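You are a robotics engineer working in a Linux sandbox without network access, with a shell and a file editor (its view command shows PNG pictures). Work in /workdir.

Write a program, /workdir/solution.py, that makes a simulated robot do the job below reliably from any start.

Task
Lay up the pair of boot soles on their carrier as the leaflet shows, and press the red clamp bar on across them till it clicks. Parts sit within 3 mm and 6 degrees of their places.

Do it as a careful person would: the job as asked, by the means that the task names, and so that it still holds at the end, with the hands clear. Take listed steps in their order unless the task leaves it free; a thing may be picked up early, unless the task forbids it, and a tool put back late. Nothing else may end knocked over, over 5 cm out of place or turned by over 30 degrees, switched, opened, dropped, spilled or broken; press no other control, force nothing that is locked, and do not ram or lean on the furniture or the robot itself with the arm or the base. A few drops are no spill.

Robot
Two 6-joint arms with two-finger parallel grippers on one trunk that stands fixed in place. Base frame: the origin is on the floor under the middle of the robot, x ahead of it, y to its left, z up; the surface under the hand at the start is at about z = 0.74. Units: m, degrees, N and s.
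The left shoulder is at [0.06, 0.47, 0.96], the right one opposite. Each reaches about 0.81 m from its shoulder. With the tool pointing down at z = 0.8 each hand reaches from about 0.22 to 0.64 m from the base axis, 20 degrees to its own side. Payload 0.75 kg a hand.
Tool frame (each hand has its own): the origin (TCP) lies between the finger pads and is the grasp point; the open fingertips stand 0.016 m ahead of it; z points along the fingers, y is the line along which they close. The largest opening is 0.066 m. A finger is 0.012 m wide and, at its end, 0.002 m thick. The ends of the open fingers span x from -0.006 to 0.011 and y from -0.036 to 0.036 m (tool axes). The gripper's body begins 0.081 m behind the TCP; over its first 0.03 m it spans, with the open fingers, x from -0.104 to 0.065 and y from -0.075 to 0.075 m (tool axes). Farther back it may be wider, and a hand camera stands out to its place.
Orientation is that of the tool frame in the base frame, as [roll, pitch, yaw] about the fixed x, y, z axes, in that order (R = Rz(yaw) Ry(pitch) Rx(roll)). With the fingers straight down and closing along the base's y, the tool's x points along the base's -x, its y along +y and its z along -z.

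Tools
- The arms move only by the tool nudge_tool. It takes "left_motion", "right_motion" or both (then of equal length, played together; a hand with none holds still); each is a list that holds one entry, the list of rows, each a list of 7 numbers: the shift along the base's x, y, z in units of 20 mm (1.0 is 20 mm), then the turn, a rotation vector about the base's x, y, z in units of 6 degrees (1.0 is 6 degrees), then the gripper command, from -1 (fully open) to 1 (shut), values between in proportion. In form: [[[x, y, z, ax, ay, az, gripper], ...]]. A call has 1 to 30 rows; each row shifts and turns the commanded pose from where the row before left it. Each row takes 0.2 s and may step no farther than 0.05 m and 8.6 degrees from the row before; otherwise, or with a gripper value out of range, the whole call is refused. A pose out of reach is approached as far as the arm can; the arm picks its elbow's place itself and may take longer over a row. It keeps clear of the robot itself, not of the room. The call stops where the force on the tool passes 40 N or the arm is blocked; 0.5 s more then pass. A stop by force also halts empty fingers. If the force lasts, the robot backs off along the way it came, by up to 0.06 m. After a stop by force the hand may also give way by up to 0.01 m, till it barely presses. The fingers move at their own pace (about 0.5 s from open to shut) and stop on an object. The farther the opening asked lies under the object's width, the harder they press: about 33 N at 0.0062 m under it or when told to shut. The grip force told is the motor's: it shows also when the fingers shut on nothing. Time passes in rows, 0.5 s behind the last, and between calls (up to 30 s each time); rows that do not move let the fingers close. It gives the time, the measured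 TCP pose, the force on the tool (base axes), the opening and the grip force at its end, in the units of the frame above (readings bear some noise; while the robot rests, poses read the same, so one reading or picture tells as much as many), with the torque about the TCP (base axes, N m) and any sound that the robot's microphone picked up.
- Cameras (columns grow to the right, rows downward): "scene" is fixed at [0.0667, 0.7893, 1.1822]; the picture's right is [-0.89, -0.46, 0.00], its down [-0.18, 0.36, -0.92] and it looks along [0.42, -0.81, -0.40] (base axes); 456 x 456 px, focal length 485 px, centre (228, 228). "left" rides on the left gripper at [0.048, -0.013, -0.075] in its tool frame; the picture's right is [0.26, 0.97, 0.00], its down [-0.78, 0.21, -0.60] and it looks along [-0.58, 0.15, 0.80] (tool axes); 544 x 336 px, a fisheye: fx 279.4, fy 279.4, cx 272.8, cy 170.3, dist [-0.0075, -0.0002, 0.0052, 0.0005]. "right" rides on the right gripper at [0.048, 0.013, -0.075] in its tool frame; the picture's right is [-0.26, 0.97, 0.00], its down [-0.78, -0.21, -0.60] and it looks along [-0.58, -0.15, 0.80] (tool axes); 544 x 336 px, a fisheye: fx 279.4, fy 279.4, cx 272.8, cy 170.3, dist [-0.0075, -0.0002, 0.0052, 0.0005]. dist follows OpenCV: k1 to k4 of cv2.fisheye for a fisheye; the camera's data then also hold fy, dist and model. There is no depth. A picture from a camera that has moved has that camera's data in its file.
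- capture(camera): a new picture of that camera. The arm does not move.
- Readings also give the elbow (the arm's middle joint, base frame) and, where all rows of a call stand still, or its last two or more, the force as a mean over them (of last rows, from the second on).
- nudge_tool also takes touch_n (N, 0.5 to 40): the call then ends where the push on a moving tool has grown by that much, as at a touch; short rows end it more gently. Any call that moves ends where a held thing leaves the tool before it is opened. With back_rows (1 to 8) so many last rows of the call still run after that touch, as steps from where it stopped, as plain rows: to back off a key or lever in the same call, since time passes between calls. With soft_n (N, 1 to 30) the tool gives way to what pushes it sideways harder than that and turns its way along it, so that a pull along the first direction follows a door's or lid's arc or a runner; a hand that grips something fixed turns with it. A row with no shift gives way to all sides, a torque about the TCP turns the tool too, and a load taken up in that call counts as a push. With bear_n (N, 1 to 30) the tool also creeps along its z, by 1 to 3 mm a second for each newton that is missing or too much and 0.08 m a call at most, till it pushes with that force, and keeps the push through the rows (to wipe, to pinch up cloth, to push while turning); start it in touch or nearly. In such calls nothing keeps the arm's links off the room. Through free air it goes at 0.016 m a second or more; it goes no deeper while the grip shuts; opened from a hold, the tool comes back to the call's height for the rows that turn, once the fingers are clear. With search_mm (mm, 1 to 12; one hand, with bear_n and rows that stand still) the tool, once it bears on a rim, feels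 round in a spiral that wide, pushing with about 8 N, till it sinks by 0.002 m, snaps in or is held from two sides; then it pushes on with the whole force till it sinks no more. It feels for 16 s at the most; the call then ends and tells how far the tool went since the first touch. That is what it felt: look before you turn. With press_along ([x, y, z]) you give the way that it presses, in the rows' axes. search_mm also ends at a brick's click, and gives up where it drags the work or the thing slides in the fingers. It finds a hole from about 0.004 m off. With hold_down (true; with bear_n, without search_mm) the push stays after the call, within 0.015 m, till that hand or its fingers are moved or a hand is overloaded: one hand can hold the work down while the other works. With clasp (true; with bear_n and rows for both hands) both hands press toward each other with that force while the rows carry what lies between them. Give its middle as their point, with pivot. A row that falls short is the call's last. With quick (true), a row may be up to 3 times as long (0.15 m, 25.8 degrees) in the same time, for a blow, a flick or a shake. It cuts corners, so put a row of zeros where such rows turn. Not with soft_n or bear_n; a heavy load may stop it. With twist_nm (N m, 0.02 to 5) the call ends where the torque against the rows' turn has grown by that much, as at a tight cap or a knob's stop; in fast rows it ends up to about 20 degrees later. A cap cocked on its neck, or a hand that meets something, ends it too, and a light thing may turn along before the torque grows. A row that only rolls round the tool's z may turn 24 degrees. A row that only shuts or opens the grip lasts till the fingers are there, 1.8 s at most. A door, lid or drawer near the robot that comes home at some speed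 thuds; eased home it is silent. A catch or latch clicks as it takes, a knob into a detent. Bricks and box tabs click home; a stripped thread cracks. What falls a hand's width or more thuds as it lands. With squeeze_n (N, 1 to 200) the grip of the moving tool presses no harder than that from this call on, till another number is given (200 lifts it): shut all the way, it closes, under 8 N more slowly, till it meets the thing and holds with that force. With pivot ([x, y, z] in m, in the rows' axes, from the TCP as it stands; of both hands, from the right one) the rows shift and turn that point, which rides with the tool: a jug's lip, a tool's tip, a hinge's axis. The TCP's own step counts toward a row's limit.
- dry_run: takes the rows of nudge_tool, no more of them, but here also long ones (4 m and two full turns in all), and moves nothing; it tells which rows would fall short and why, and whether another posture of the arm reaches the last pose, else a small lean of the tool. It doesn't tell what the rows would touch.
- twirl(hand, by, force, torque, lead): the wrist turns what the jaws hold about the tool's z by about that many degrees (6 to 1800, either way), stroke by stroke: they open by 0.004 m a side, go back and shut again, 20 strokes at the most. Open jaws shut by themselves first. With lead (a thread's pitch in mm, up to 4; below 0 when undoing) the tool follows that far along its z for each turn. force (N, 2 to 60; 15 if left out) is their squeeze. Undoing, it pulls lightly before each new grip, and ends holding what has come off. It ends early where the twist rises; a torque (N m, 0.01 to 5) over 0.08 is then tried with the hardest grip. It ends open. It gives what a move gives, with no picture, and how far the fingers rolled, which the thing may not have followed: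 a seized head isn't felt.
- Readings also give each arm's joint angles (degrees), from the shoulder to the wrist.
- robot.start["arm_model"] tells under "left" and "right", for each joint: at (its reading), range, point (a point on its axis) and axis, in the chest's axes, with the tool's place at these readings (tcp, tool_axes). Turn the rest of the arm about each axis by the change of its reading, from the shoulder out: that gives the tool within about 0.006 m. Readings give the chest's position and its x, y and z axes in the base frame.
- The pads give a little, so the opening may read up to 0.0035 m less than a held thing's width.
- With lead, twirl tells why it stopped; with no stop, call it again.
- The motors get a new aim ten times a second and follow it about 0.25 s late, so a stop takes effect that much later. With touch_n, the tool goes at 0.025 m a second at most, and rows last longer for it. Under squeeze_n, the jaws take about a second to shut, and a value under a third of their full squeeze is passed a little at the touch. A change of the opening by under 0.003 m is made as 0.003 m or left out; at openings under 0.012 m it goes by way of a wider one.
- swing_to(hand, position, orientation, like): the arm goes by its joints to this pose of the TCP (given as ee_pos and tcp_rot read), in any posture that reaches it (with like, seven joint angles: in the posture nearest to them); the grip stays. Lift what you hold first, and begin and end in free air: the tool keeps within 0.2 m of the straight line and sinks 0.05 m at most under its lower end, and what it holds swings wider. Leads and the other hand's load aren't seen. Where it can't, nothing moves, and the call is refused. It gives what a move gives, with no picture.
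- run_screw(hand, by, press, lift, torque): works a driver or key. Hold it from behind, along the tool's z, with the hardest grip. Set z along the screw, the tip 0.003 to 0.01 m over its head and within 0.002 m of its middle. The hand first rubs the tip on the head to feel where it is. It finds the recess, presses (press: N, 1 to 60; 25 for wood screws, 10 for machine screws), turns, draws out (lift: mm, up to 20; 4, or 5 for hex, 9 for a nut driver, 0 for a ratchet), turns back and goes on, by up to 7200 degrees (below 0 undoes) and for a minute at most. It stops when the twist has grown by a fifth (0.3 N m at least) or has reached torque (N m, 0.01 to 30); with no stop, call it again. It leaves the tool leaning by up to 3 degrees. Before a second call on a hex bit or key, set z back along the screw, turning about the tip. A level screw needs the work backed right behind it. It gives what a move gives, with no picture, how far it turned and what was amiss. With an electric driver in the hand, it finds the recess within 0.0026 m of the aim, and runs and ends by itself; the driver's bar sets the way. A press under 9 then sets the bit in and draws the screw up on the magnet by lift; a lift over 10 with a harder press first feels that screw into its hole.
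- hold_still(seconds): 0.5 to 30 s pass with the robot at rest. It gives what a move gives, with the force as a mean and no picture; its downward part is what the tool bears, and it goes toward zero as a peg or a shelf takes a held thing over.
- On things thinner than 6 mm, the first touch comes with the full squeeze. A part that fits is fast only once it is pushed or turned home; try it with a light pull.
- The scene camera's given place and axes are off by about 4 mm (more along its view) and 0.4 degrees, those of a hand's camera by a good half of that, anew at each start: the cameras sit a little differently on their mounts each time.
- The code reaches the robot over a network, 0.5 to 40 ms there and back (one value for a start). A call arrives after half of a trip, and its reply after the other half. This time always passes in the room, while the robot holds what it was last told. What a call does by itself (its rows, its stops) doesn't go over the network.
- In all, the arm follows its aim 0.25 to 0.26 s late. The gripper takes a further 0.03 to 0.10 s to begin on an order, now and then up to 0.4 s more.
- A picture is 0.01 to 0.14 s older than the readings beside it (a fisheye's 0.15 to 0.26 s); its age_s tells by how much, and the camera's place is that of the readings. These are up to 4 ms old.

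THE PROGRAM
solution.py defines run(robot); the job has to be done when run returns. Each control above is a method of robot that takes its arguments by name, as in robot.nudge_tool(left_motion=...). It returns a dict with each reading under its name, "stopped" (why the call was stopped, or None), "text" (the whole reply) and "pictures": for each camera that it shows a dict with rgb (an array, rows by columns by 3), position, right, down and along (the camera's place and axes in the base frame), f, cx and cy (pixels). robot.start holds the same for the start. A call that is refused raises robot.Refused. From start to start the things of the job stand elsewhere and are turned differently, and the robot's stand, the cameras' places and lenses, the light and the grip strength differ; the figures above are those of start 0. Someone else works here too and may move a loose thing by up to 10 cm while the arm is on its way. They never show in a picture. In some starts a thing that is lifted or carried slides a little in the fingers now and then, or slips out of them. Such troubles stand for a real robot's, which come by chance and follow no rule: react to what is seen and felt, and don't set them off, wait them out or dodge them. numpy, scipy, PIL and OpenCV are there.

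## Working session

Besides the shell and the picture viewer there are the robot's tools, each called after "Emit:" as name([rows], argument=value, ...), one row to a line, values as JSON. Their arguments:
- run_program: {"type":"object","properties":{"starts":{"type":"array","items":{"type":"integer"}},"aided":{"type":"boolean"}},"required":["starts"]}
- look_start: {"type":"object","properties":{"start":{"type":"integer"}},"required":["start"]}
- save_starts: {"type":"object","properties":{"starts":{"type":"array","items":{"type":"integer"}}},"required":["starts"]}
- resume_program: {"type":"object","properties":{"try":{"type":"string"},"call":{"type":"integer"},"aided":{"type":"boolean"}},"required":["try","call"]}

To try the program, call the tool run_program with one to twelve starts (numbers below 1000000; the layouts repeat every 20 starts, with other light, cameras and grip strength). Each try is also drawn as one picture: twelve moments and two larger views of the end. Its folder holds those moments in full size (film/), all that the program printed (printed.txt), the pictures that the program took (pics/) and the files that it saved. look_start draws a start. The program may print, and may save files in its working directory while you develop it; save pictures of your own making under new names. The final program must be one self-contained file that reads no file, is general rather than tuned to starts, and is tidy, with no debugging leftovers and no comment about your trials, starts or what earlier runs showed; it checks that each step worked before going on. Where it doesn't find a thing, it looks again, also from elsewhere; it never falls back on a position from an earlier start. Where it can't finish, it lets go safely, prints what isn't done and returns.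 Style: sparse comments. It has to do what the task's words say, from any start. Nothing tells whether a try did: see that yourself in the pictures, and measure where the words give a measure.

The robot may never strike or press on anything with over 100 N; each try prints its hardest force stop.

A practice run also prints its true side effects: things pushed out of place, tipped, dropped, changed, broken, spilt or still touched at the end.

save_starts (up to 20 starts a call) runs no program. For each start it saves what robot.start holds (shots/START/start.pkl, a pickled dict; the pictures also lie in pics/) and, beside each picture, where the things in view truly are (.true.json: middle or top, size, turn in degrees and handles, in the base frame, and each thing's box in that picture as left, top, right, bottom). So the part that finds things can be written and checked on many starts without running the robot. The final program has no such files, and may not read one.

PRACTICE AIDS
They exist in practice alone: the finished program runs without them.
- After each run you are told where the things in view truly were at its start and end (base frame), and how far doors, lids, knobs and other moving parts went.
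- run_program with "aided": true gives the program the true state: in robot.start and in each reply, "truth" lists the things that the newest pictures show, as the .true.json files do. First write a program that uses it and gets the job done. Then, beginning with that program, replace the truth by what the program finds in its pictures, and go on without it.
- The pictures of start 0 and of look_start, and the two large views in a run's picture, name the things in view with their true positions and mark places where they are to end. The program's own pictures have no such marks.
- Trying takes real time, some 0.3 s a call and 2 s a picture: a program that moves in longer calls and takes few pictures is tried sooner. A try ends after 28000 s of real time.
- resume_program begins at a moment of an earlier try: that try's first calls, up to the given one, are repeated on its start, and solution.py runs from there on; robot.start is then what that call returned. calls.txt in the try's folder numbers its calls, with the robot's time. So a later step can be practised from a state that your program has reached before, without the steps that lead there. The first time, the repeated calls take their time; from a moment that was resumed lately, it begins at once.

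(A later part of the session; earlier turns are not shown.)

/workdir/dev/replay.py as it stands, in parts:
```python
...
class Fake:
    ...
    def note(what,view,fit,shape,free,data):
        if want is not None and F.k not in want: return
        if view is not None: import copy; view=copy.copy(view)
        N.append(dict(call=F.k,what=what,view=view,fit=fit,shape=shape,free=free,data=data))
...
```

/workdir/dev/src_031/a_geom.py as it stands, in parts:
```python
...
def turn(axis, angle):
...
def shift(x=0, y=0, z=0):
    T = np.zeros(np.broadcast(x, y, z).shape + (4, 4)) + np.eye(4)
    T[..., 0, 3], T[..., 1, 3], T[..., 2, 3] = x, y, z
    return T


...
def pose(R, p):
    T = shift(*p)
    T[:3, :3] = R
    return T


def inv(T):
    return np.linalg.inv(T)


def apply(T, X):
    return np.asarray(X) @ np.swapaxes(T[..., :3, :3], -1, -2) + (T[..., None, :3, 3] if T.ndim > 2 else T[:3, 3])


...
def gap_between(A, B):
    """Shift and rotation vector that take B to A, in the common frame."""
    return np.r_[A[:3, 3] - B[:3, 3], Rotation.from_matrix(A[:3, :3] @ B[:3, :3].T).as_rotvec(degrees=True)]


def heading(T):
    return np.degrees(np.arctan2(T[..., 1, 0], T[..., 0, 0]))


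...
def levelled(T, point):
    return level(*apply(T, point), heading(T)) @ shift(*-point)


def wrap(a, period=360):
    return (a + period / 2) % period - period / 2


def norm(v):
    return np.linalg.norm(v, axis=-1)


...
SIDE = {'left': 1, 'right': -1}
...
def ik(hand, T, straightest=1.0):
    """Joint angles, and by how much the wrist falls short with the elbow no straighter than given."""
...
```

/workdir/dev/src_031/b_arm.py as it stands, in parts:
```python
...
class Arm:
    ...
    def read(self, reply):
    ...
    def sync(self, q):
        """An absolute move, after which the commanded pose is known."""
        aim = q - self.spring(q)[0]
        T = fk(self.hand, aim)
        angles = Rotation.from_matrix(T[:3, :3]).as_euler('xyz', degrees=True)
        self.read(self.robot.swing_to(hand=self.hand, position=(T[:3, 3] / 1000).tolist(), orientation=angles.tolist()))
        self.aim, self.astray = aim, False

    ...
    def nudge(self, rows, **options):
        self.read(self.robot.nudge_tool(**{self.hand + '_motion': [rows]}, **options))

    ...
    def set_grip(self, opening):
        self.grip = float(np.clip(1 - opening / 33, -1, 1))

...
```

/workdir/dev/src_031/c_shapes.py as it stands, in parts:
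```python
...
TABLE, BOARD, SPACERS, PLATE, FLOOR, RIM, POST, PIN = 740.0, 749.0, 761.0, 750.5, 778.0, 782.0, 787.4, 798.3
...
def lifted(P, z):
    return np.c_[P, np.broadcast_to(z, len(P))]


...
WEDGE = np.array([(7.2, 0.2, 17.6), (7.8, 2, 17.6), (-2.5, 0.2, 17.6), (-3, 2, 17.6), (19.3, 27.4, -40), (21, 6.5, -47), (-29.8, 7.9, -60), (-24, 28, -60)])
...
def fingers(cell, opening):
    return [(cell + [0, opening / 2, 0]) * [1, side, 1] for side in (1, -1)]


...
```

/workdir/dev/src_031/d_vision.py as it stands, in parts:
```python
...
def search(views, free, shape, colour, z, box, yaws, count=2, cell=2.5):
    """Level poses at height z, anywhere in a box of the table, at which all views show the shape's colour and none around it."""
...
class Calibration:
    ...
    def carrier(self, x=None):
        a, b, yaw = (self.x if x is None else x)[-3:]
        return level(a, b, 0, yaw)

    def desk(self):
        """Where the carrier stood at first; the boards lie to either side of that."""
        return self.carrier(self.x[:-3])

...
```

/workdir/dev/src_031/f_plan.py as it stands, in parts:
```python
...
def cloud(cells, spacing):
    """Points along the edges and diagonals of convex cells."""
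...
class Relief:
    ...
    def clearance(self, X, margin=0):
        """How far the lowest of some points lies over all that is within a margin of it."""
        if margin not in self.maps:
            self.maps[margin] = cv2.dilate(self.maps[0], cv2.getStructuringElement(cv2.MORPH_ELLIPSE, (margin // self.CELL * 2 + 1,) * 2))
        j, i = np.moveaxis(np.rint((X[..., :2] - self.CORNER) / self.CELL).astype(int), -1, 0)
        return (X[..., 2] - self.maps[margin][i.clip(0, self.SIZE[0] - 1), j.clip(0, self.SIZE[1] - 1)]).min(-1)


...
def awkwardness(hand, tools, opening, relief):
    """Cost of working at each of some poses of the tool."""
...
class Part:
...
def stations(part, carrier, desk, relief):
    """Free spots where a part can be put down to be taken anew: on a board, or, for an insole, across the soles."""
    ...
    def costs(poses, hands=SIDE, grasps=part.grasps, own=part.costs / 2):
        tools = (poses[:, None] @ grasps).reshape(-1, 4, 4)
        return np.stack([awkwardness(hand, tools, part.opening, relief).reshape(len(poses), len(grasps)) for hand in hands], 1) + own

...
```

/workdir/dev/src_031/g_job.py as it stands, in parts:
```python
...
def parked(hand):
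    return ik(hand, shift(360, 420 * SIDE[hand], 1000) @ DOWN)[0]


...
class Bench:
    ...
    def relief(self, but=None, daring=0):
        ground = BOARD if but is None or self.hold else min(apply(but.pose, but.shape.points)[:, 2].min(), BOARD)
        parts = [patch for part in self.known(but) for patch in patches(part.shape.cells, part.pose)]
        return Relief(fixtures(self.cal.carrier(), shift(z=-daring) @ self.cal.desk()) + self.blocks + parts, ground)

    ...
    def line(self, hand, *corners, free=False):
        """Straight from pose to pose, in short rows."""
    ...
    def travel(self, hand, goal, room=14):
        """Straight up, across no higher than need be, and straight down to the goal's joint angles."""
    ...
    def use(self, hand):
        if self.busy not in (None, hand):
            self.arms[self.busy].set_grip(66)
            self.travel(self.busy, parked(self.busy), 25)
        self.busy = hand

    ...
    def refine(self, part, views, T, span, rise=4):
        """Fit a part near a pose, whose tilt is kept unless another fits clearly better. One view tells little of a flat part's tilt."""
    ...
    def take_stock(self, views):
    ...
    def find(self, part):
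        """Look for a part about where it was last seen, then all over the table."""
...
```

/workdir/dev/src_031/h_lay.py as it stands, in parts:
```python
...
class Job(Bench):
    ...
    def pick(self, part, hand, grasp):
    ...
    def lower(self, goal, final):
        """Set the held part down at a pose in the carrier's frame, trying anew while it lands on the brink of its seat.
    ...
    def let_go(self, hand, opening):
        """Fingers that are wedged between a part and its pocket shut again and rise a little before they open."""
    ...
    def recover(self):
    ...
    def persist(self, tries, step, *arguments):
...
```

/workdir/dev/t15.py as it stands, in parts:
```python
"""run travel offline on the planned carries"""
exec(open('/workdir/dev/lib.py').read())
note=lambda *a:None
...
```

```bash
cd /workdir; awk -F'|' '{m=split($4,b," "); if (!(b[m-1]+0>30)) print}' /tmp/pads.txt | cut -c1-220; echo; awk -F'|' '{n=split($2,a," "); if (a[n]>=35) print}' /tmp/pads.txt | cut -c1-150 | tail -50
```

```text
205
022_start66 | 196 t436 plan right forefoot pad right 3.5 40 | [ 1.83 0.2 0.56 0.46 -0.19 -0.26] | 203 t454 shut 0.0 22.7
022_start78 | 161 t378 plan right forefoot pad right 2.9 40 | [ 0.13 -0.05 0.04 0.03 0.06 -0.01] | ng left the tool; the commanded pose is now the measured one
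024_start65 | 160 t378 plan right forefoot pad right 1.6 35 | [ 2.04 -0.01 0.69 0.14 -0.19 -0.01] | ng left the tool; the commanded pose is now the measured one
024_start65 | 183 t439 plan right forefoot pad right 4.6 35 | [-0.17 2.16 0.99 0.28 -0.14 -0.09] | ng left the tool; the commanded pose is now the measured one
024_start84 | 224 t475 plan left forefoot pad left 1.8 35 | [ 2.03 -0.5 3.74 -0.05 -0.74 -0.25] | 234 t505 shut 0.0 25.0
025_start100 | 225 t487 plan right forefoot pad right 0.9 25 | [-0.05 -1.04 0.8 0.14 -0.03 -0.05] | ng left the tool; the commanded pose is now the measured one
025_start101 | 189 t444 plan left forefoot pad left 4.9 35 | [-0.23 1.45 0.72 0.11 -0.11 0.21] | 196 t470 shut 0.0 23.2
027_start122 | 229 t491 plan right forefoot pad right 1.4 25 | [-0.94 -1.22 0.73 -0.17 -0.08 -0.09] | ng left the tool; the commanded pose is now the measured one
027_start122 | 255 t548 plan right forefoot pad right 2.1 35 | [ 1.18 0.9 1.04 0.19 -0.04 -0.03] | ng left the tool; the commanded pose is now the measured one
027_start122 | 276 t598 plan right forefoot pad right 3.1 25 | [-0.15 -0.15 0.48 0.03 0.02 0.06] | ng left the tool; the commanded pose is now the measured one
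027_start139 | 210 t497 plan left forefoot pad left 1.5 35 | [ 0.86 -0.9 0.54 -0.08 -0.01 0.32] | ng left the tool; the commanded pose is now the measured one
030_start197 | 321 t717 plan right forefoot pad right 2.0 35 | [-0.3 -0.11 -0.77 0. -0.06 0.2 ] | 326 t728 shut 0.0 24.9
030_start197 | 332 t738 plan right forefoot pad right 3.5 35 | [ 0.74 -0.13 -0.14 0.05 -0.14 -0.19] | ng left the tool; the commanded pose is now the measured one
030_start197 | 341 t754 plan right forefoot pad right 4.9 35 | [ 0.22 -0.13 0.67 -0.06 -0.17 -0.09] | ng left the tool; the commanded pose is now the measured one
031_start159 | 201 t480 plan left forefoot pad left 1.6 35 | [-0.52 0.9 0.05 -0.1 -0.21 0.23] | ng left the tool; the commanded pose is now the measured one
031_start161 | 222 t518 plan left forefoot pad left 2.4 40 | [ 0.05 -0.42 0.17 -0.27 -0.04 -0.02] | ng left the tool; the commanded pose is now the measured one
031_start166 | 194 t440 plan left forefoot pad left 0.9 30 | [ 0.41 -0.3 0.38 -0.11 -0.06 -0.19] | 200 t454 shut 0.0 23.7
031_start178 | 217 t482 plan right forefoot pad right 3.0 40 | [-2.07 0.68 -1.53 -0.09 0.43 0.22] | ng left the tool; the commanded pose is now the measured one
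031_start237 | 227 t521 plan left forefoot pad left 8.6 25 | [ 0.78 -0.14 0.54 0.2 -0.12 -0.04] | 234 t541 shut 0.0 22.5

025_start103 | 268 t570 plan right forefoot pad right 5.1 40 | [ 0.65 -0.78 -1.26 -0.2 0.19 -0.19] | 273 t582 shut 47.9 29.7
025_start105 | 215 t471 plan right forefoot pad right 1.5 35 | [ 0.96 0.2 0.55 0.19 -0.06 -0.24] | 222 t493 shut 45.5 32.7
025_start118 | 185 t431 plan right forefoot pad right 3.3 40 | [ 1.09 0.79 0.59 0.12 -0.13 0. ] | 192 t454 shut 45.8 28.2
025_start79 | 218 t480 plan left forefoot pad left 1.6 35 | [ 1.03 -0.03 -0.23 0.02 -0.01 0.18] | 226 t505 shut 45.6 28.0
025_start86 | 262 t577 plan right forefoot pad right 4.3 40 | [ 0.17 -1.04 -0.64 -0.17 -0.07 0.11] | 267 t586 shut 46.4 30.9
025_start86 | 293 t636 plan right forefoot pad left 4.6 40 | [-1.11 -0.72 -0.57 0.08 0.13 0.02] | 301 t660 shut 47.5 31.3
027_start121 | 154 t358 plan left forefoot pad left 4.7 35 | [ 1.33 -0.34 -0.43 0.01 -0.22 0.1 ] | 163 t387 shut 46.199999999999996 28.4
027_start122 | 239 t515 plan right forefoot pad right 2.4 40 | [ 0.91 0.08 -1.23 -0.09 0.04 -0.09] | 244 t525 shut 42.4 32.4
027_start122 | 255 t548 plan right forefoot pad right 2.1 35 | [ 1.18 0.9 1.04 0.19 -0.04 -0.03] | ng left the tool; the commanded pose is now the mea
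027_start122 | 285 t615 plan right forefoot pad right 4.3 35 | [ 0.04 0.22 -0.04 -0.02 -0.09 -0.28] | 290 t627 shut 42.4 31.9
027_start122 | 301 t648 plan right forefoot pad right 4.0 40 | [ 1.25 0.53 0.24 0.03 -0.28 -0.24] | 307 t659 shut 42.4 31.8
027_start123 | 245 t532 plan right forefoot pad right 4.1 40 | [-1.78 -0.07 -0.17 -0.03 -0.08 -0.38] | 250 t543 shut 48.0 31.7
027_start123 | 286 t623 plan right forefoot pad right 5.4 40 | [-0.01 -0.01 0.28 -0.14 0.04 -0.06] | 291 t636 shut 48.2 31.3
027_start124 | 153 t362 plan left forefoot pad left 1.8 35 | [-0.03 -0.46 0.09 -0.18 0.02 -0.05] | 160 t384 shut 45.400000000000006 32.0
027_start126 | 212 t479 plan right forefoot pad right 2.9 40 | [ 0.5 0.44 0.52 -0.02 0.03 -0.02] | 218 t490 shut 45.199999999999996 31.6
027_start133 | 250 t566 plan left forefoot pad left 2.9 35 | [-0.36 1.06 -0.74 0.14 0.09 0.04] | 255 t577 shut 45.900000000000006 27.1
027_start135 | 238 t525 plan right forefoot pad left 1.1 35 | [-0.51 1.04 -0.44 0.42 -0.08 0.13] | 245 t545 shut 42.6 29.1
027_start138 | 227 t501 plan right forefoot pad right 3.2 40 | [-1.11 0.59 -0.62 -0.16 0.14 0.26] | 235 t526 shut 45.400000000000006 31.7
027_start139 | 210 t497 plan left forefoot pad left 1.5 35 | [ 0.86 -0.9 0.54 -0.08 -0.01 0.32] | ng left the tool; the commanded pose is now the meas
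027_start139 | 234 t560 plan left forefoot pad left 4.7 35 | [-0.32 -0.57 1.06 -0.27 0.1 -0.16] | 240 t576 shut 45.400000000000006 32.2
027_start139 | 297 t689 plan left forefoot pad left 6.0 35 | [-0.05 0.32 0.89 -0.04 0.02 0.09] | 302 t703 shut 45.5 31.9
030_start141 | 166 t389 plan left forefoot pad left 2.3 40 | [ 1.4 -1.22 0.95 -0.22 -0.27 -0.04] | 174 t414 shut 45.400000000000006 32.0
030_start143 | 240 t533 plan right forefoot pad right 3.9 40 | [-0.57 -0.38 0.8 -0.16 -0.1 0.1 ] | 245 t544 shut 48.099999999999994 30.1
030_start146 | 231 t505 plan right forefoot pad right 3.8 40 | [ 0.3 -0.17 0.96 0.06 -0.21 0.02] | 236 t514 shut 45.900000000000006 32.5
030_start157 | 258 t551 plan left forefoot pad left 3.4 40 | [ 1.02 0.77 -0.88 -0.1 -0.1 -0.13] | 265 t565 shut 46.1 32.6
030_start158 | 212 t482 plan right forefoot pad right 3.7 40 | [-0.58 -1.05 -0.28 -0.08 0.14 0.06] | 219 t503 shut 46.4 32.4
030_start177 | 201 t515 plan left forefoot pad left 6.6 45 | [ 0.06 -0.91 -0.63 -0.06 -0.06 -0.17] | 206 t526 shut 45.5 31.7
030_start197 | 252 t573 plan left forefoot pad left 3.4 40 | [-1.11 1. -1.57 0.4 0.33 0.14] | 257 t582 shut 46.6 32.6
030_start197 | 321 t717 plan right forefoot pad right 2.0 35 | [-0.3 -0.11 -0.77 0. -0.06 0.2 ] | 326 t728 shut 0.0 24.9
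030_start197 | 332 t738 plan right forefoot pad right 3.5 35 | [ 0.74 -0.13 -0.14 0.05 -0.14 -0.19] | ng left the tool; the commanded pose is now the 
030_start197 | 341 t754 plan right forefoot pad right 4.9 35 | [ 0.22 -0.13 0.67 -0.06 -0.17 -0.09] | ng left the tool; the commanded pose is now the 
030_start197 | 351 t774 plan right forefoot pad right 4.9 40 | [ 2.13 1.1 1.32 0.06 -0.51 0.09] | 359 t795 shut 46.4 30.2
031_start144 | 140 t342 plan left forefoot pad left 1.9 35 | [ 1.54 0.12 0.46 0.13 -0.23 -0.06] | 148 t367 shut 45.5 31.8
031_start155 | 239 t553 plan right forefoot pad left 1.0 35 | [ 1.03 -0.35 0.13 0.16 -0.02 0.07] | 246 t573 shut 42.6 30.3
031_start159 | 201 t480 plan left forefoot pad left 1.6 35 | [-0.52 0.9 0.05 -0.1 -0.21 0.23] | ng left the tool; the commanded pose is now the measur
031_start159 | 225 t543 plan left forefoot pad left 6.4 40 | [ 0.44 0.6 -1.39 -0.13 0.12 0.36] | 231 t561 shut 48.599999999999994 29.4
031_start159 | 244 t590 plan left forefoot pad left 4.4 35 | [-0.77 -0.23 0.88 -0.09 0.2 0.14] | 249 t599 shut 45.8 29.1
031_start161 | 222 t518 plan left forefoot pad left 2.4 40 | [ 0.05 -0.42 0.17 -0.27 -0.04 -0.02] | ng left the tool; the commanded pose is now the me
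031_start161 | 260 t625 plan left forefoot pad left 6.4 40 | [ 0.13 -0.65 0.68 0.06 0.07 0.04] | 265 t640 shut 46.6 28.4
031_start163 | 206 t478 plan right forefoot pad right 4.1 40 | [ 0.23 -0.05 0.83 0.15 -0.5 -0.37] | 211 t489 shut 48.300000000000004 32.0
031_start163 | 261 t584 plan right forefoot pad left 1.3 35 | [-1.88 0.25 -1.02 0.2 0.41 0.17] | 269 t605 shut 42.4 31.4
031_start166 | 229 t521 plan right forefoot pad right 2.3 40 | [-0.72 1.25 -0.61 0.08 -0.1 0.17] | 234 t531 shut 45.6 30.8
031_start178 | 217 t482 plan right forefoot pad right 3.0 40 | [-2.07 0.68 -1.53 -0.09 0.43 0.22] | ng left the tool; the commanded pose is now the me
031_start178 | 241 t546 plan right forefoot pad right 25.3 40 | [-0.73 -0.05 -0.28 -0.14 0.26 0.07] | 246 t560 shut 48.599999999999994 30.1
031_start217 | 217 t487 plan left forefoot pad left 3.5 40 | [-0.73 0.04 -0.16 0.11 0.07 -0.32] | 223 t498 shut 47.4 26.6
031_start237 | 240 t551 plan left forefoot pad left 10.2 35 | [ 1.22 -0.75 0.07 -0.22 -0.28 0.04] | 246 t565 shut 45.8 27.9
031_start237 | 259 t595 plan left forefoot pad left 5.1 40 | [-0.43 1.05 -0.61 -0.26 -0.1 -0.08] | 264 t606 shut 46.9 28.3
031_start237 | 283 t658 plan left forefoot pad left 8.1 40 | [-1.23 1.2 -1.76 0.22 0.17 0.07] | 289 t676 shut 47.0 27.0
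031_start237 | 312 t738 plan left forefoot pad left 16.9 40 | [ 0.27 0.64 -0.18 -0.05 -0.13 -0.01] | 320 t762 shut 48.300000000000004 27.6
031_start237 | 331 t780 plan left forefoot pad left 8.9 40 | [-0.3 0.6 -1.37 -0. 0.31 0.29] | 337 t794 shut 46.199999999999996 28.5
```

```bash
cd /workdir; cat dev/calls.py dev/rec.py; sed -n 1,135p src/c_shapes.py
```

```text
import pickle,sys,numpy as np
np.set_printoptions(precision=1,suppress=True,linewidth=200)
L=pickle.load(open(f'/workdir/runs/{sys.argv[1]}/log.pkl','rb')); keys=sys.argv[4:]
for i in range(int(sys.argv[2]),min(int(sys.argv[3])+1,len(L))):
    n,kw,r=L[i]
    if not isinstance(r,dict): print(i,n,r); continue
    if n=='capture': print(i,'pic',[(t['name'][-7:],(np.array(t['centre'])*1000).round().astype(int).tolist(),t.get('yaw'),t.get('tilt')) for t in r.get('truth',[]) if any(k in t['name'] for k in keys)]); continue
    h=kw.get('hand') or ('left' if 'left_motion' in kw else 'right')
    print(i,h[0],len(kw.get(h+'_motion',[[]])[0]),np.array(r[h+'_ee_pos'])*1000,'F',np.array(r[h+'_force']),'gap %.1f'%(r[h+'_finger_gap']*1000),r.get('stopped') or '',r.get('heard') or '')


import pickle, traceback
np.set_printoptions(precision=2,suppress=True,linewidth=200)
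LOG=[]; NOTES=[]; CLOCK=[0,0]
def note(what,view,fit,shape,free,data):
    NOTES.append('%d t%.0f %s %s %s'%(CLOCK[1],CLOCK[0],what,'' if fit is None else 'sh%.2f n%d'%(fit.share,fit.count),data if not isinstance(data,tuple) else ' '.join(map(str,data))))
class Recorder:
    def __init__(s,robot): s.robot=robot; s.start=robot.start; s.Refused=robot.Refused; LOG.append(('start',{},{k:v for k,v in robot.start.items() if k!='pictures'}))
    def __getattr__(s,name):
        def call(**kw):
            CLOCK[1]+=1
            try: r=getattr(s.robot,name)(**kw)
            except s.robot.Refused as e: LOG.append((name,kw,str(e))); NOTES.append('refused '+str(e)); raise
            CLOCK[0]=r.get('clock',CLOCK[0]); c=dict(r)
            c['pictures']={k:{a:b for a,b in p.items() if a!='rgb'} for k,p in r.get('pictures',{}).items()}
            if r.get('stopped') or r.get('heard'): NOTES.append('%d TEXT %s %s'%(CLOCK[1],r.get('stopped') or '',r.get('heard') or ''))
            LOG.append((name,kw,c)); return r
        return call
_run=run
def run(robot):
    try: _run(Recorder(robot))
    except Exception: NOTES.append(traceback.format_exc()); print(NOTES[-1][-200:])
    pickle.dump(LOG,open('log.pkl','wb')); open('notes.txt','w').write('\n'.join(NOTES)+'\n')


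# ---------------------------------------------------------------- shapes, each in its own frame with its underside at z = 0

TABLE, BOARD, SPACERS, PLATE, FLOOR, RIM, POST, PIN = 740.0, 749.0, 761.0, 750.5, 778.0, 782.0, 787.4, 798.3
SUNK = FLOOR - 6
SOLE = [(-149.8, 74.5), (-148.2, 61.8), (-142.6, 50.4), (-133.4, 41.4), (-120.9, 35.3), (-104.8, 32.1), (-83.3, 31.9), (-54.0, 34.5),
        (-30.7, 38.2), (-15.5, 38.6), (-1.6, 33.2), (16.4, 23.0), (35.7, 14.6), (55.1, 10.1), (76.4, 8.7), (96.7, 10.4), (113.7, 14.9),
        (127.6, 22.2), (138.3, 32.1), (145.6, 43.8), (148.8, 56.4), (147.6, 69.4), (142.2, 82.4), (133.1, 94.1), (120.3, 104.1),
        (103.6, 112.1), (83.6, 117.8), (62.8, 120.7), (41.4, 119.7), (9.8, 114.9), (-18.0, 112.5), (-46.8, 113.2), (-80.6, 115.9),
        (-103.0, 116.0), (-119.5, 113.1), (-132.5, 107.1), (-142.0, 98.4), (-147.8, 87.4)]
HEEL_GROOVE = [(0, 33.67), (15.38, 33.81), (30.63, 31.9), (44.79, 26.1), (55.02, 14.85), (58.43, 0)]
TOE_GROOVE = [(0, 45.57), (15.28, 42.15), (29.88, 36.53), (42.66, 27.57), (51.91, 15.02), (55.82, 0)]
# x, y, z and yaw of each place in the left sole, in the carrier's frame; the right sole mirrors them
PLACES = {'heel cushion': (-104, 73.96, SUNK, 0), 'shank': (-22.06, 74.38, SUNK, -2.31), 'forefoot pad': (69.29, 64.26, SUNK, -7),
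          'heel counter': (-83, 73.94, SUNK, 180), 'toe guard': (84.85, 62.44, SUNK, -6.49), 'insole': (0, 70, RIM, 0)}


def place(kind, side):
    if kind == 'clamp bar':
        return level(0, 0, POST, 90)
    x, y, z, yaw = PLACES[kind]
    return level(x, y * side, z, yaw * side)


def spline(points, count, closed=False, cut=0):
    P = np.vstack([points, points[:1]]) if closed else np.array(points, float)
    s = np.r_[0, np.cumsum(norm(np.diff(P, axis=0)))]
    P = CubicSpline(s, P, bc_type='periodic' if closed else 'not-a-knot')(np.linspace(0, s[-1], 600))
    s = np.r_[0, np.cumsum(norm(np.diff(P, axis=0)))]
    at = np.linspace(cut, s[-1] - cut, count, endpoint=not closed)
    return np.stack([np.interp(at, s, c) for c in P.T], 1)


def horseshoe(half, count, cut=0):
    return spline(np.vstack([np.multiply(half, [1, -1]), half[-2::-1]]), count, cut=cut)


def circle(radius, count):
    a = np.linspace(0, 2 * np.pi, count, endpoint=False)
    return radius * np.c_[np.cos(a), np.sin(a)]


def trapezoid(length, rear, front, radius, count):
    V = np.array([(-length, -rear), (length, -front), (length, front), (-length, rear)]) / 2
    P = []
    for before, corner, after in zip(np.roll(V, 1, 0), V, np.roll(V, -1, 0)):
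        u, v = unit(before - corner), unit(after - corner)
        half = np.arccos(u @ v) / 2
        a = np.arctan2(u[0], -u[1]) + np.linspace(0, np.pi - 2 * half, 12)
        P += list(corner + unit(u + v) * radius / np.sin(half) + radius * np.c_[np.cos(a), np.sin(a)])
    P = np.array(P + P[:1])
    s = np.r_[0, np.cumsum(norm(np.diff(P, axis=0)))]
    return np.stack([np.interp(np.linspace(0, s[-1], count, endpoint=False), s, c) for c in P.T], 1)


def tangents(P, closed=True):
    return unit(np.roll(P, -1, 0) - np.roll(P, 1, 0) if closed else np.gradient(P, axis=0, edge_order=2))


def normals(P, closed=True):
    return tangents(P, closed)[:, ::-1] * [1, -1]


def lifted(P, z):
    return np.c_[P, np.broadcast_to(z, len(P))]


class Shape:
    """A plate, flat or bent: rings around its border, the way out of it there, and convex cells that fill it."""
    grain = 1

    def __init__(self, rings, out, cells, inside, outside):
        self.rings, self.out, self.cells, self.inside, self.outside = rings, out, cells, inside, outside
        self.along = tangents(rings.mean(1))
        self.points = np.vstack([rings[::2, 0], rings[::2, -1]])
        self.centre = (self.points.min(0) + self.points.max(0)) / 2
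        self.foot = self.points[self.points[:, 2] < 0.01]

    def edges(self, eye):
        """Edge points, the way along and out of each, and its tone: 1 if lighter inside, -1 if darker, 0 if told by colour."""
        side = unit(np.cross(self.along, self.rings.mean(1) - eye))
        side *= np.sign((side * self.out).sum(1))[:, None]
        outermost = np.einsum('nij,nj->ni', self.rings, side).argmax(1)
        return self.rings[np.arange(len(side)), outermost], self.along, side, np.zeros(len(side))

    def hub(self, pinch):
        """The point about which it can turn in fingers that hold it at a spot."""
        return pinch

    def squashed(self, axis, width):
        S = pose(np.eye(3) + (width / np.ptp(self.points @ axis) - 1) * np.outer(axis, axis), (0, 0, 0))
        return Shape(apply(S, self.rings), self.out, [apply(S, cell) for cell in self.cells], apply(S, self.inside), apply(S, self.outside))

    def sunk(self, depth):
        """What shows of it in a pocket."""
        shape = copy.copy(self)
        shape.rings = np.maximum(self.rings, [-np.inf, -np.inf, depth])
        shape.cells = [np.maximum(cell, [-np.inf, -np.inf, depth]) for cell in self.cells]
        return shape


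class Bar(Shape):
    def edges(self, eye):
        """The rim of its hole counts too, as its ends are often out of sight."""
        hole = circle(5.5, 24)
        rim = lifted(hole, 14), lifted(tangents(hole), 0), lifted(-normals(hole), 0), np.ones(len(hole))
        return [np.concatenate(pair) for pair in zip(super().edges(eye), rim)]


def slab(outline, height, bevel, slices=1, kind=Shape):
    n = normals(outline)
    rings = np.stack([lifted(outline - n * inset, z) for inset, z in ((bevel, 0), (0, bevel), (0, height - bevel), (bevel, height))], 1)
    cuts = np.linspace(outline[:, 0].min(), outline[:, 0].max(), slices + 1)
    slack = norm(outline[1] - outline[0])
    cells = [rings[(outline[:, 0] > a - slack) & (outline[:, 0] < b + slack)].reshape(-1, 3) for a, b in zip(cuts, cuts[1:])]
    return kind(rings, lifted(n, 0), cells, lifted(np.vstack([outline - n * 2.5, outline - n * 6]), height), lifted(outline + n * 6, height))


class Wall(Shape):
    def __init__(self, groove, offset, thickness, flare, cut, heights, bow, pale):
        u = np.linspace(-1, 1, 49)
        curve = horseshoe(groove, len(u), cut)
        n = normals(curve, False)
        self.base = curve + n * (offset + thickness / 2 + bow[0] * u ** 2 + bow[1] * u ** 4)[:, None]
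        self.normal, self.flare = n, flare
        self.height = CubicSpline(np.linspace(-1, 1, 9), np.r_[heights[::-1], heights[1:]])(u)

        def sheet(share, out=0):
            return lifted(self.base + n * (out + flare * self.height * share)[:, None], self.height * share)

        rise = np.linspace(0.1, 0.9, 18)
        faces = [np.vstack([sheet(0, d), [sheet(s, d)[-1] for s in rise], sheet(1, d)[::-1], [sheet(s, d)[0] for s in rise[::-1]]])
                 for d in (-thickness / 2, thickness / 2)]
        ends, up = lifted(tangents(curve, False), 0), np.tile([0, 0, 1], (len(u), 1))
```

```bash
cd /workdir; cat > dev/t23.py <<'E'
import glob,re,pickle,numpy as np
from scipy.spatial.transform import Rotation as Ro
out=[]
for f in sorted(glob.glob('/workdir/runs/0[23]*/notes.txt')):
    run=f.split('/')[-2]
    if run<'022': continue
    L=open(f).read().split('\n'); cur=None; G=pickle.load(open(f.replace('notes.txt','log.pkl'),'rb'))
    for l in L:
        if ' plan ' in l: cur=l if 'forefoot' in l else None; at=None
        elif cur and re.search(r'\bat\b +\[',l): at=l
        elif cur and at and (' shut ' in l or 'TROUBLE' in l):
            i=int(l.split()[0]); hand=cur.split()[-3]
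            if i>=len(G): cur=None; continue
            r=G[i][2]; R=Ro.from_euler('xyz',r[hand+'_tcp_rot'],degrees=True).as_matrix(); p=np.array(r[hand+'_ee_pos'])*1000
            def pad(rng,near):
                for j in rng:
                    if j<len(G) and G[j][0]=='capture':
                        ts=[t for t in G[j][2].get('truth',[]) if 'pad' in t['name'] and np.linalg.norm(np.array(t['centre'][:2])*1000-near[:2])<130]
                        if ts: return min(ts,key=lambda t:np.linalg.norm(np.array(t['centre'])*1000-near))
            t=pad(range(i,0,-1),p); t2=pad(range(i,i+30),p)
            if t is None: cur=None; continue
            c=np.array(t['centre'])*1000; yaw=t['yaw']+90
            close=(np.degrees(np.arctan2(R[1,1],R[0,1]))-yaw-90+90)%180-90
            back=-R[:2,2]/np.linalg.norm(R[:2,2]); ax=np.array([np.cos(np.radians(yaw)),np.sin(np.radians(yaw))])
            mv=np.array(t2['centre'])*1000-c if t2 else np.zeros(3)
            gap=r[hand+'_finger_gap']*1000
            out.append((round(close),int(cur.split()[-1]),round(back@ax,1),gap,run,i,round(c[2]),np.round([mv[:2]@ax,mv[:2]@[-ax[1],ax[0]],mv[2]]),at[at.index('['):][:20]))
            cur=None
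import collections
T=collections.defaultdict(lambda:[0,0])
for o in out:
    k=(min((0,10,17,24,90),key=lambda a:abs(a-abs(o[0]))),'handle toward wide' if o[2]>0.5 else 'handle toward narrow' if o[2]<-.5 else 'side', 'L>=35' if abs(o[1])>=35 else 'L<35')
    T[k][0]+=1; T[k][1]+=o[3]<30
for k in sorted(T): print(k,T[k])
for o in out:
    if o[3]<30: print(o)
E
python3 dev/t23.py
```

```text
(0, 'handle toward narrow', 'L<35') [15, 1]
(0, 'handle toward narrow', 'L>=35') [3, 0]
(10, 'handle toward narrow', 'L<35') [60, 3]
(10, 'handle toward narrow', 'L>=35') [41, 12]
(17, 'handle toward narrow', 'L<35') [5, 0]
(17, 'handle toward narrow', 'L>=35') [12, 2]
(24, 'handle toward narrow', 'L<35') [1, 0]
(24, 'handle toward narrow', 'L>=35') [11, 0]
(90, 'side', 'L<35') [49, 1]
(90, 'side', 'L>=35') [8, 0]
(10, 40, np.float64(-1.0), 0.0, '022_start66', 203, 779, array([ -3., -13.,  -2.]), '[ 1.83  0.2   0.56  ')
(11, 40, np.float64(-1.0), 0.0, '022_start78', 169, 754, array([42., 12.,  0.]), '[ 0.13 -0.05  0.04  ')
(13, 35, np.float64(-1.0), 0.0, '024_start65', 167, 754, array([15., -6.,  0.]), '[ 2.04 -0.01  0.69  ')
(13, 35, np.float64(-1.0), 0.0, '024_start65', 189, 754, array([27.,  6.,  0.]), '[-0.17  2.16  0.99  ')
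(-11, 35, np.float64(-1.0), 0.0, '024_start84', 234, 754, array([26., 60.,  0.]), '[ 2.03 -0.5   3.74 -')
(5, 25, np.float64(-1.0), 0.0, '025_start100', 232, 754, array([ 11., -16.,   0.]), '[-0.05 -1.04  0.8   ')
(-17, 35, np.float64(-1.0), 0.0, '025_start101', 196, 754, array([ 38., -10.,   0.]), '[-0.23  1.45  0.72  ')
(8, 25, np.float64(-1.0), 0.0, '027_start122', 235, 754, array([ 9., -5.,  0.]), '[-0.94 -1.22  0.73 -')
(-10, 35, np.float64(-1.0), 0.0, '027_start122', 260, 754, array([17., -7.,  0.]), '[ 1.18  0.9   1.04  ')
(10, 25, np.float64(-1.0), 0.0, '027_start122', 281, 754, array([10., -2.,  0.]), '[-0.15 -0.15  0.48  ')
(-10, 35, np.float64(-1.0), 0.0, '027_start139', 218, 754, array([25.,  1.,  0.]), '[ 0.86 -0.9   0.54 -')
(10, 35, np.float64(-1.0), 0.0, '030_start197', 326, 783, array([ 2., -7.,  0.]), '[-0.3  -0.11 -0.77  ')
(10, 35, np.float64(-1.0), 0.0, '030_start197', 337, 783, array([10., -2.,  0.]), '[ 0.74 -0.13 -0.14  ')
(10, 35, np.float64(-1.0), 0.0, '030_start197', 347, 783, array([10., -1.,  0.]), '[ 0.22 -0.13  0.67 -')
(-9, 35, np.float64(-1.0), 0.0, '031_start159', 208, 754, array([ 48., -12.,   0.]), '[-0.52  0.9   0.05 -')
(-18, 40, np.float64(-0.9), 0.0, '031_start161', 230, 754, array([ 45., -11.,   0.]), '[ 0.05 -0.42  0.17 -')
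(-88, 30, np.float64(-0.1), 0.0, '031_start166', 200, 780, array([-18.,   2.,  -3.]), '[ 0.41 -0.3   0.38 -')
(10, 40, np.float64(-1.0), 0.0, '031_start178', 224, 754, array([43.,  5.,  0.]), '[-2.07  0.68 -1.53 -')
(-7, 25, np.float64(-1.0), 0.0, '031_start237', 234, 754, array([7., 8., 0.]), '[ 0.78 -0.14  0.54  ')
```

```bash
cd /workdir; cat build.sh; sed -n 205,234p src/c_shapes.py; cat > dev/t24.py <<'E'
exec(open('/workdir/dev/lib.py').read())
p=Part('forefoot pad',1)
dense=cloud([WEDGE],0.7)
for g,c in zip(p.grasps,p.costs[0]):
    lean=np.degrees(np.arctan2(g[2,0],-g[2,2])); close=wrap(heading(g@turn(2,90))-90,180)
    if round(lean) in (10,25,35,40) and round(close) in (10,17,24,-90,90) and g[0,2]>=-0.01:
        X=apply(g,fingers(dense,56)[0]); Y=apply(g,fingers(dense,56)[1])
        o=[]
        for Z in (X,Y):
            Z=Z[Z[:,2]<9.5]; o.append((Z[:,0].min().round(1),Z[Z[:,2].argmin()].round(1),Z[:,0].max().round(1)))
        print(round(close),round(lean),c.round(1),*[str(a).replace('np.float64','') for a in o])
E
python3 dev/t24.py
```

```text
#!/bin/bash
cd /workdir
if [ "$1" = final ]; then cat src/[a-y]_*.py | grep -v '#dbg$' > solution.py; else cat src/[a-y]_*.py dev/rec.py $2 > solution.py; fi
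python3 -c "import ast;ast.parse(open('solution.py').read())"
        sight = eye - self.points
        seen = ~self.groove | ((sight * self.out).sum(1) < 0.85 * sight[:, 2])
        return self.points[seen], np.cross([0, 0, 1], self.out[seen]), self.out[seen], np.ones(seen.sum())


CARRIER = Carrier()
FINGERTIP = np.array([2.4, 0, 17.3])
# one finger in the tool's frame, y counted from its pad
WEDGE = np.array([(7.2, 0.2, 17.6), (7.8, 2, 17.6), (-2.5, 0.2, 17.6), (-3, 2, 17.6), (19.3, 27.4, -40), (21, 6.5, -47), (-29.8, 7.9, -60), (-24, 28, -60)])
BOSS = np.array([(x, y, z) for y in (6.3, 26.5) for x, z in [*(circle(9, 12) + [20.5, -51]), (22, -74), (-24, -74), (-24, -58)]])


def fingers(cell, opening):
    return [(cell + [0, opening / 2, 0]) * [1, side, 1] for side in (1, -1)]


class Fingers:
    """The straight edges of the open fingers."""
    cells, grain = (), 1
    centre = FINGERTIP

    def __init__(self, opening):
        lines = [(WEDGE[a], WEDGE[b], np.linspace(lo, hi, n), out) for a, b, lo, hi, n, out in
                 ((1, 4, 0.04, 0.6, 24, (1, 0, 0)), (2, 6, 0.04, 0.75, 24, (0, -1, 0)), (0, 2, 0.25, 0.75, 6, (0, -1, 1)))]
        self.points = np.vstack(fingers(np.vstack([a + (b - a) * t[:, None] for a, b, t, _ in lines]), opening))
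        self.along = np.vstack(fingers(np.vstack([[unit(b - a)] * len(t) for a, b, t, _ in lines]), 0))
        self.out = np.vstack(fingers(np.vstack([[out] * len(t) for _, _, t, out in lines]), 0))

    def edges(self, eye):
        return self.points, self.along, self.out, -np.ones(len(self.out))
-90 10 0.1 ((-32.0), array([-30. ,   4.3,   4.2]), (-28.2)) ((28.2), array([30. ,  4.3,  4.2]), (32.0))
-90 25 0.3 ((-32.0), array([-30. ,   2.3,   4.2]), (-28.2)) ((28.2), array([30. ,  2.3,  4.2]), (32.0))
-90 35 0.7 ((-32.7), array([-30. ,   0.8,   4.1]), (-28.2)) ((28.2), array([30. ,  0.8,  4.1]), (32.7))
-90 40 1.0 ((-32.7), array([-30. ,  -0.1,   4.1]), (-28.2)) ((28.2), array([30. , -0.1,  4.1]), (32.7))
-90 10 0.1 ((28.2), array([30. , -4.3,  4.2]), (32.0)) ((-32.0), array([-30. ,  -4.3,   4.2]), (-28.2))
90 25 0.3 ((28.2), array([30. , -2.3,  4.2]), (32.0)) ((-32.0), array([-30. ,  -2.3,   4.2]), (-28.2))
90 35 0.7 ((28.2), array([30. , -0.8,  4.1]), (32.7)) ((-32.7), array([-30. ,  -0.8,   4.1]), (-28.2))
90 40 1.0 ((28.2), array([30. ,  0.1,  4.1]), (32.7)) ((-32.7), array([-30. ,   0.1,   4.1]), (-28.2))
10 10 0.4 ((11.4), array([ 13.4, -30.3,   4. ]), (24.2)) ((0.9), array([ 3. , 28.8,  4. ]), (13.5))
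10 25 0.6 ((11.1), array([ 15.4, -29.9,   4. ]), (25.0)) ((0.6), array([ 5. , 29.2,  4. ]), (14.6))
10 35 1.1 ((10.3), array([ 16.9, -29.7,   3.9]), (24.5)) ((-0.4), array([ 6.4, 29.4,  3.9]), (14.4))
10 40 1.3 ((8.9), array([ 17.7, -29.5,   3.9]), (24.2)) ((-1.8), array([ 7.2, 29.6,  3.9]), (13.9))
17 10 1.0 ((12.9), array([ 14.8, -29.9,   4. ]), (25.4)) ((-4.8), array([-2.7, 27.4,  4. ]), (7.5))
17 25 1.2 ((12.6), array([ 16.7, -29.4,   4. ]), (26.1)) ((-5.2), array([-0.8, 28. ,  4. ]), (8.5))
17 35 1.6 ((11.7), array([ 18.2, -28.9,   3.9]), (25.5)) ((-6.2), array([ 0.6, 28.5,  3.9]), (8.6))
17 40 1.9 ((10.5), array([ 18.9, -28.7,   3.9]), (25.2)) ((-7.5), array([ 1.4, 28.7,  3.9]), (7.9))
24 10 1.9 ((14.0), array([ 16. , -29.1,   4. ]), (26.3)) ((-10.6), array([-8.4, 25.7,  4. ]), (1.5))
24 25 2.1 ((13.7), array([ 17.8, -28.3,   4. ]), (26.7)) ((-11.1), array([-6.6, 26.5,  4. ]), (2.6))
24 35 2.5 ((12.9), array([ 19.2, -27.7,   3.9]), (26.2)) ((-12.1), array([-5.2, 27.1,  3.9]), (2.6))
24 40 2.8 ((12.0), array([ 19.9, -27.4,   3.9]), (25.8)) ((-13.0), array([-4.5, 27.4,  3.9]), (2.0))
```

```bash
cd /workdir; cat > dev/x_pad.py <<'E'
def _work(self):
    for hand in SIDE: self.arms[hand].sync(parked(hand))
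    self.take_stock(self.persist(3, self.survey, 'left'))
    part=[p for p in self.parts if p.name=='left forefoot pad'][0]
    if part.pose is None: self.find(part)
    G,C=part.grasps.copy(),part.costs.copy()
    lean=np.degrees(np.arctan2(G[:,2,0],-G[:,2,2])); close=wrap(heading(G@turn(2,90))-90,180)
    ok=(abs(abs(close)-10)<1)&(lean>33)&(lean<42)&(G[:,0,2]>0)
    arm=self.arms['left']
    def choose():
        c=awkwardness('left',part.pose@G[ok],66,self.relief(part)); return G[ok][c.argmin()],c.min()
    hs=stations(part,self.cal.carrier(),self.cal.desk(),self.relief(part))
    cs=np.array([awkwardness('left',T@G[ok],66,self.relief(part)).min()+awkwardness('left',T@shift(50)@G[ok],66,self.relief(part)).min() +max(0,-self.relief(part).clearance(apply(T@shift(45),lifted(part.shape.points[:,:2],0)),6)-BOARD) for T in hs])
    home=hs[cs.argmin()]; note('home',None,None,None,None,(home[:3,3],heading(home),cs.min()))
    def bring():
        for _ in range(3):
            try:
                if self.shaken: self.recover()
                self.find(part)
                c=awkwardness('left',part.pose@G,66,self.relief(part))+awkwardness('left',shift(z=2)@home@G,66,self.relief(part))+C[0]+2*(abs(close)<80)
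                g=G[c.argmin()]; look(g); arm.nudge([[0,0,0,0,0,0,arm.grip]],squeeze_n=15); self.pick(part,'left',g); self.lower(inv(self.cal.carrier())@home,False); self.let_go('left',66); return
            except Trouble as t: self.shaken=True; note('TROUBLE',None,None,None,None,t)
    def look(g):
        arm.set_grip(66); self.travel('left',ik('left',part.pose@shift(z=45)@g)[0]); v=self.look('left'); f=self.refine(part,[v],part.pose,8); part.pose=levelled(f.T,part.shape.centre)
    bring()
    for k in range(28):
        sq,dz=[(200,0.8),(16,0.8),(10,0.8),(200,-0.7)][k%4]
        g,c=choose()
        if np.isinf(c): bring(); continue
        look(g); part.fumbles=0
        arm.nudge([[0,0,0,0,0,0,arm.grip]],squeeze_n=sq)
        try:
            self.pick(part,'left',shift(z=dz)@g)
            note('RESULT',None,None,None,None,(sq,dz,'ok',round(arm.opening,1),round(self.hold.share,2),gap_between(self.hold.grasp,shift(z=dz)@g)))
            self.line('left',shift(z=1)@home@self.hold.grasp); part.pose=home; self.let_go('left',66)
        except Trouble as t:
            note('RESULT',None,None,None,None,(sq,dz,'FAIL',str(t)[-40:])); self.shaken=True; bring()
    self.use(None)
Job.work=_work
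E
./build.sh dev dev/x_pad.py
```

```text
(no output)
```

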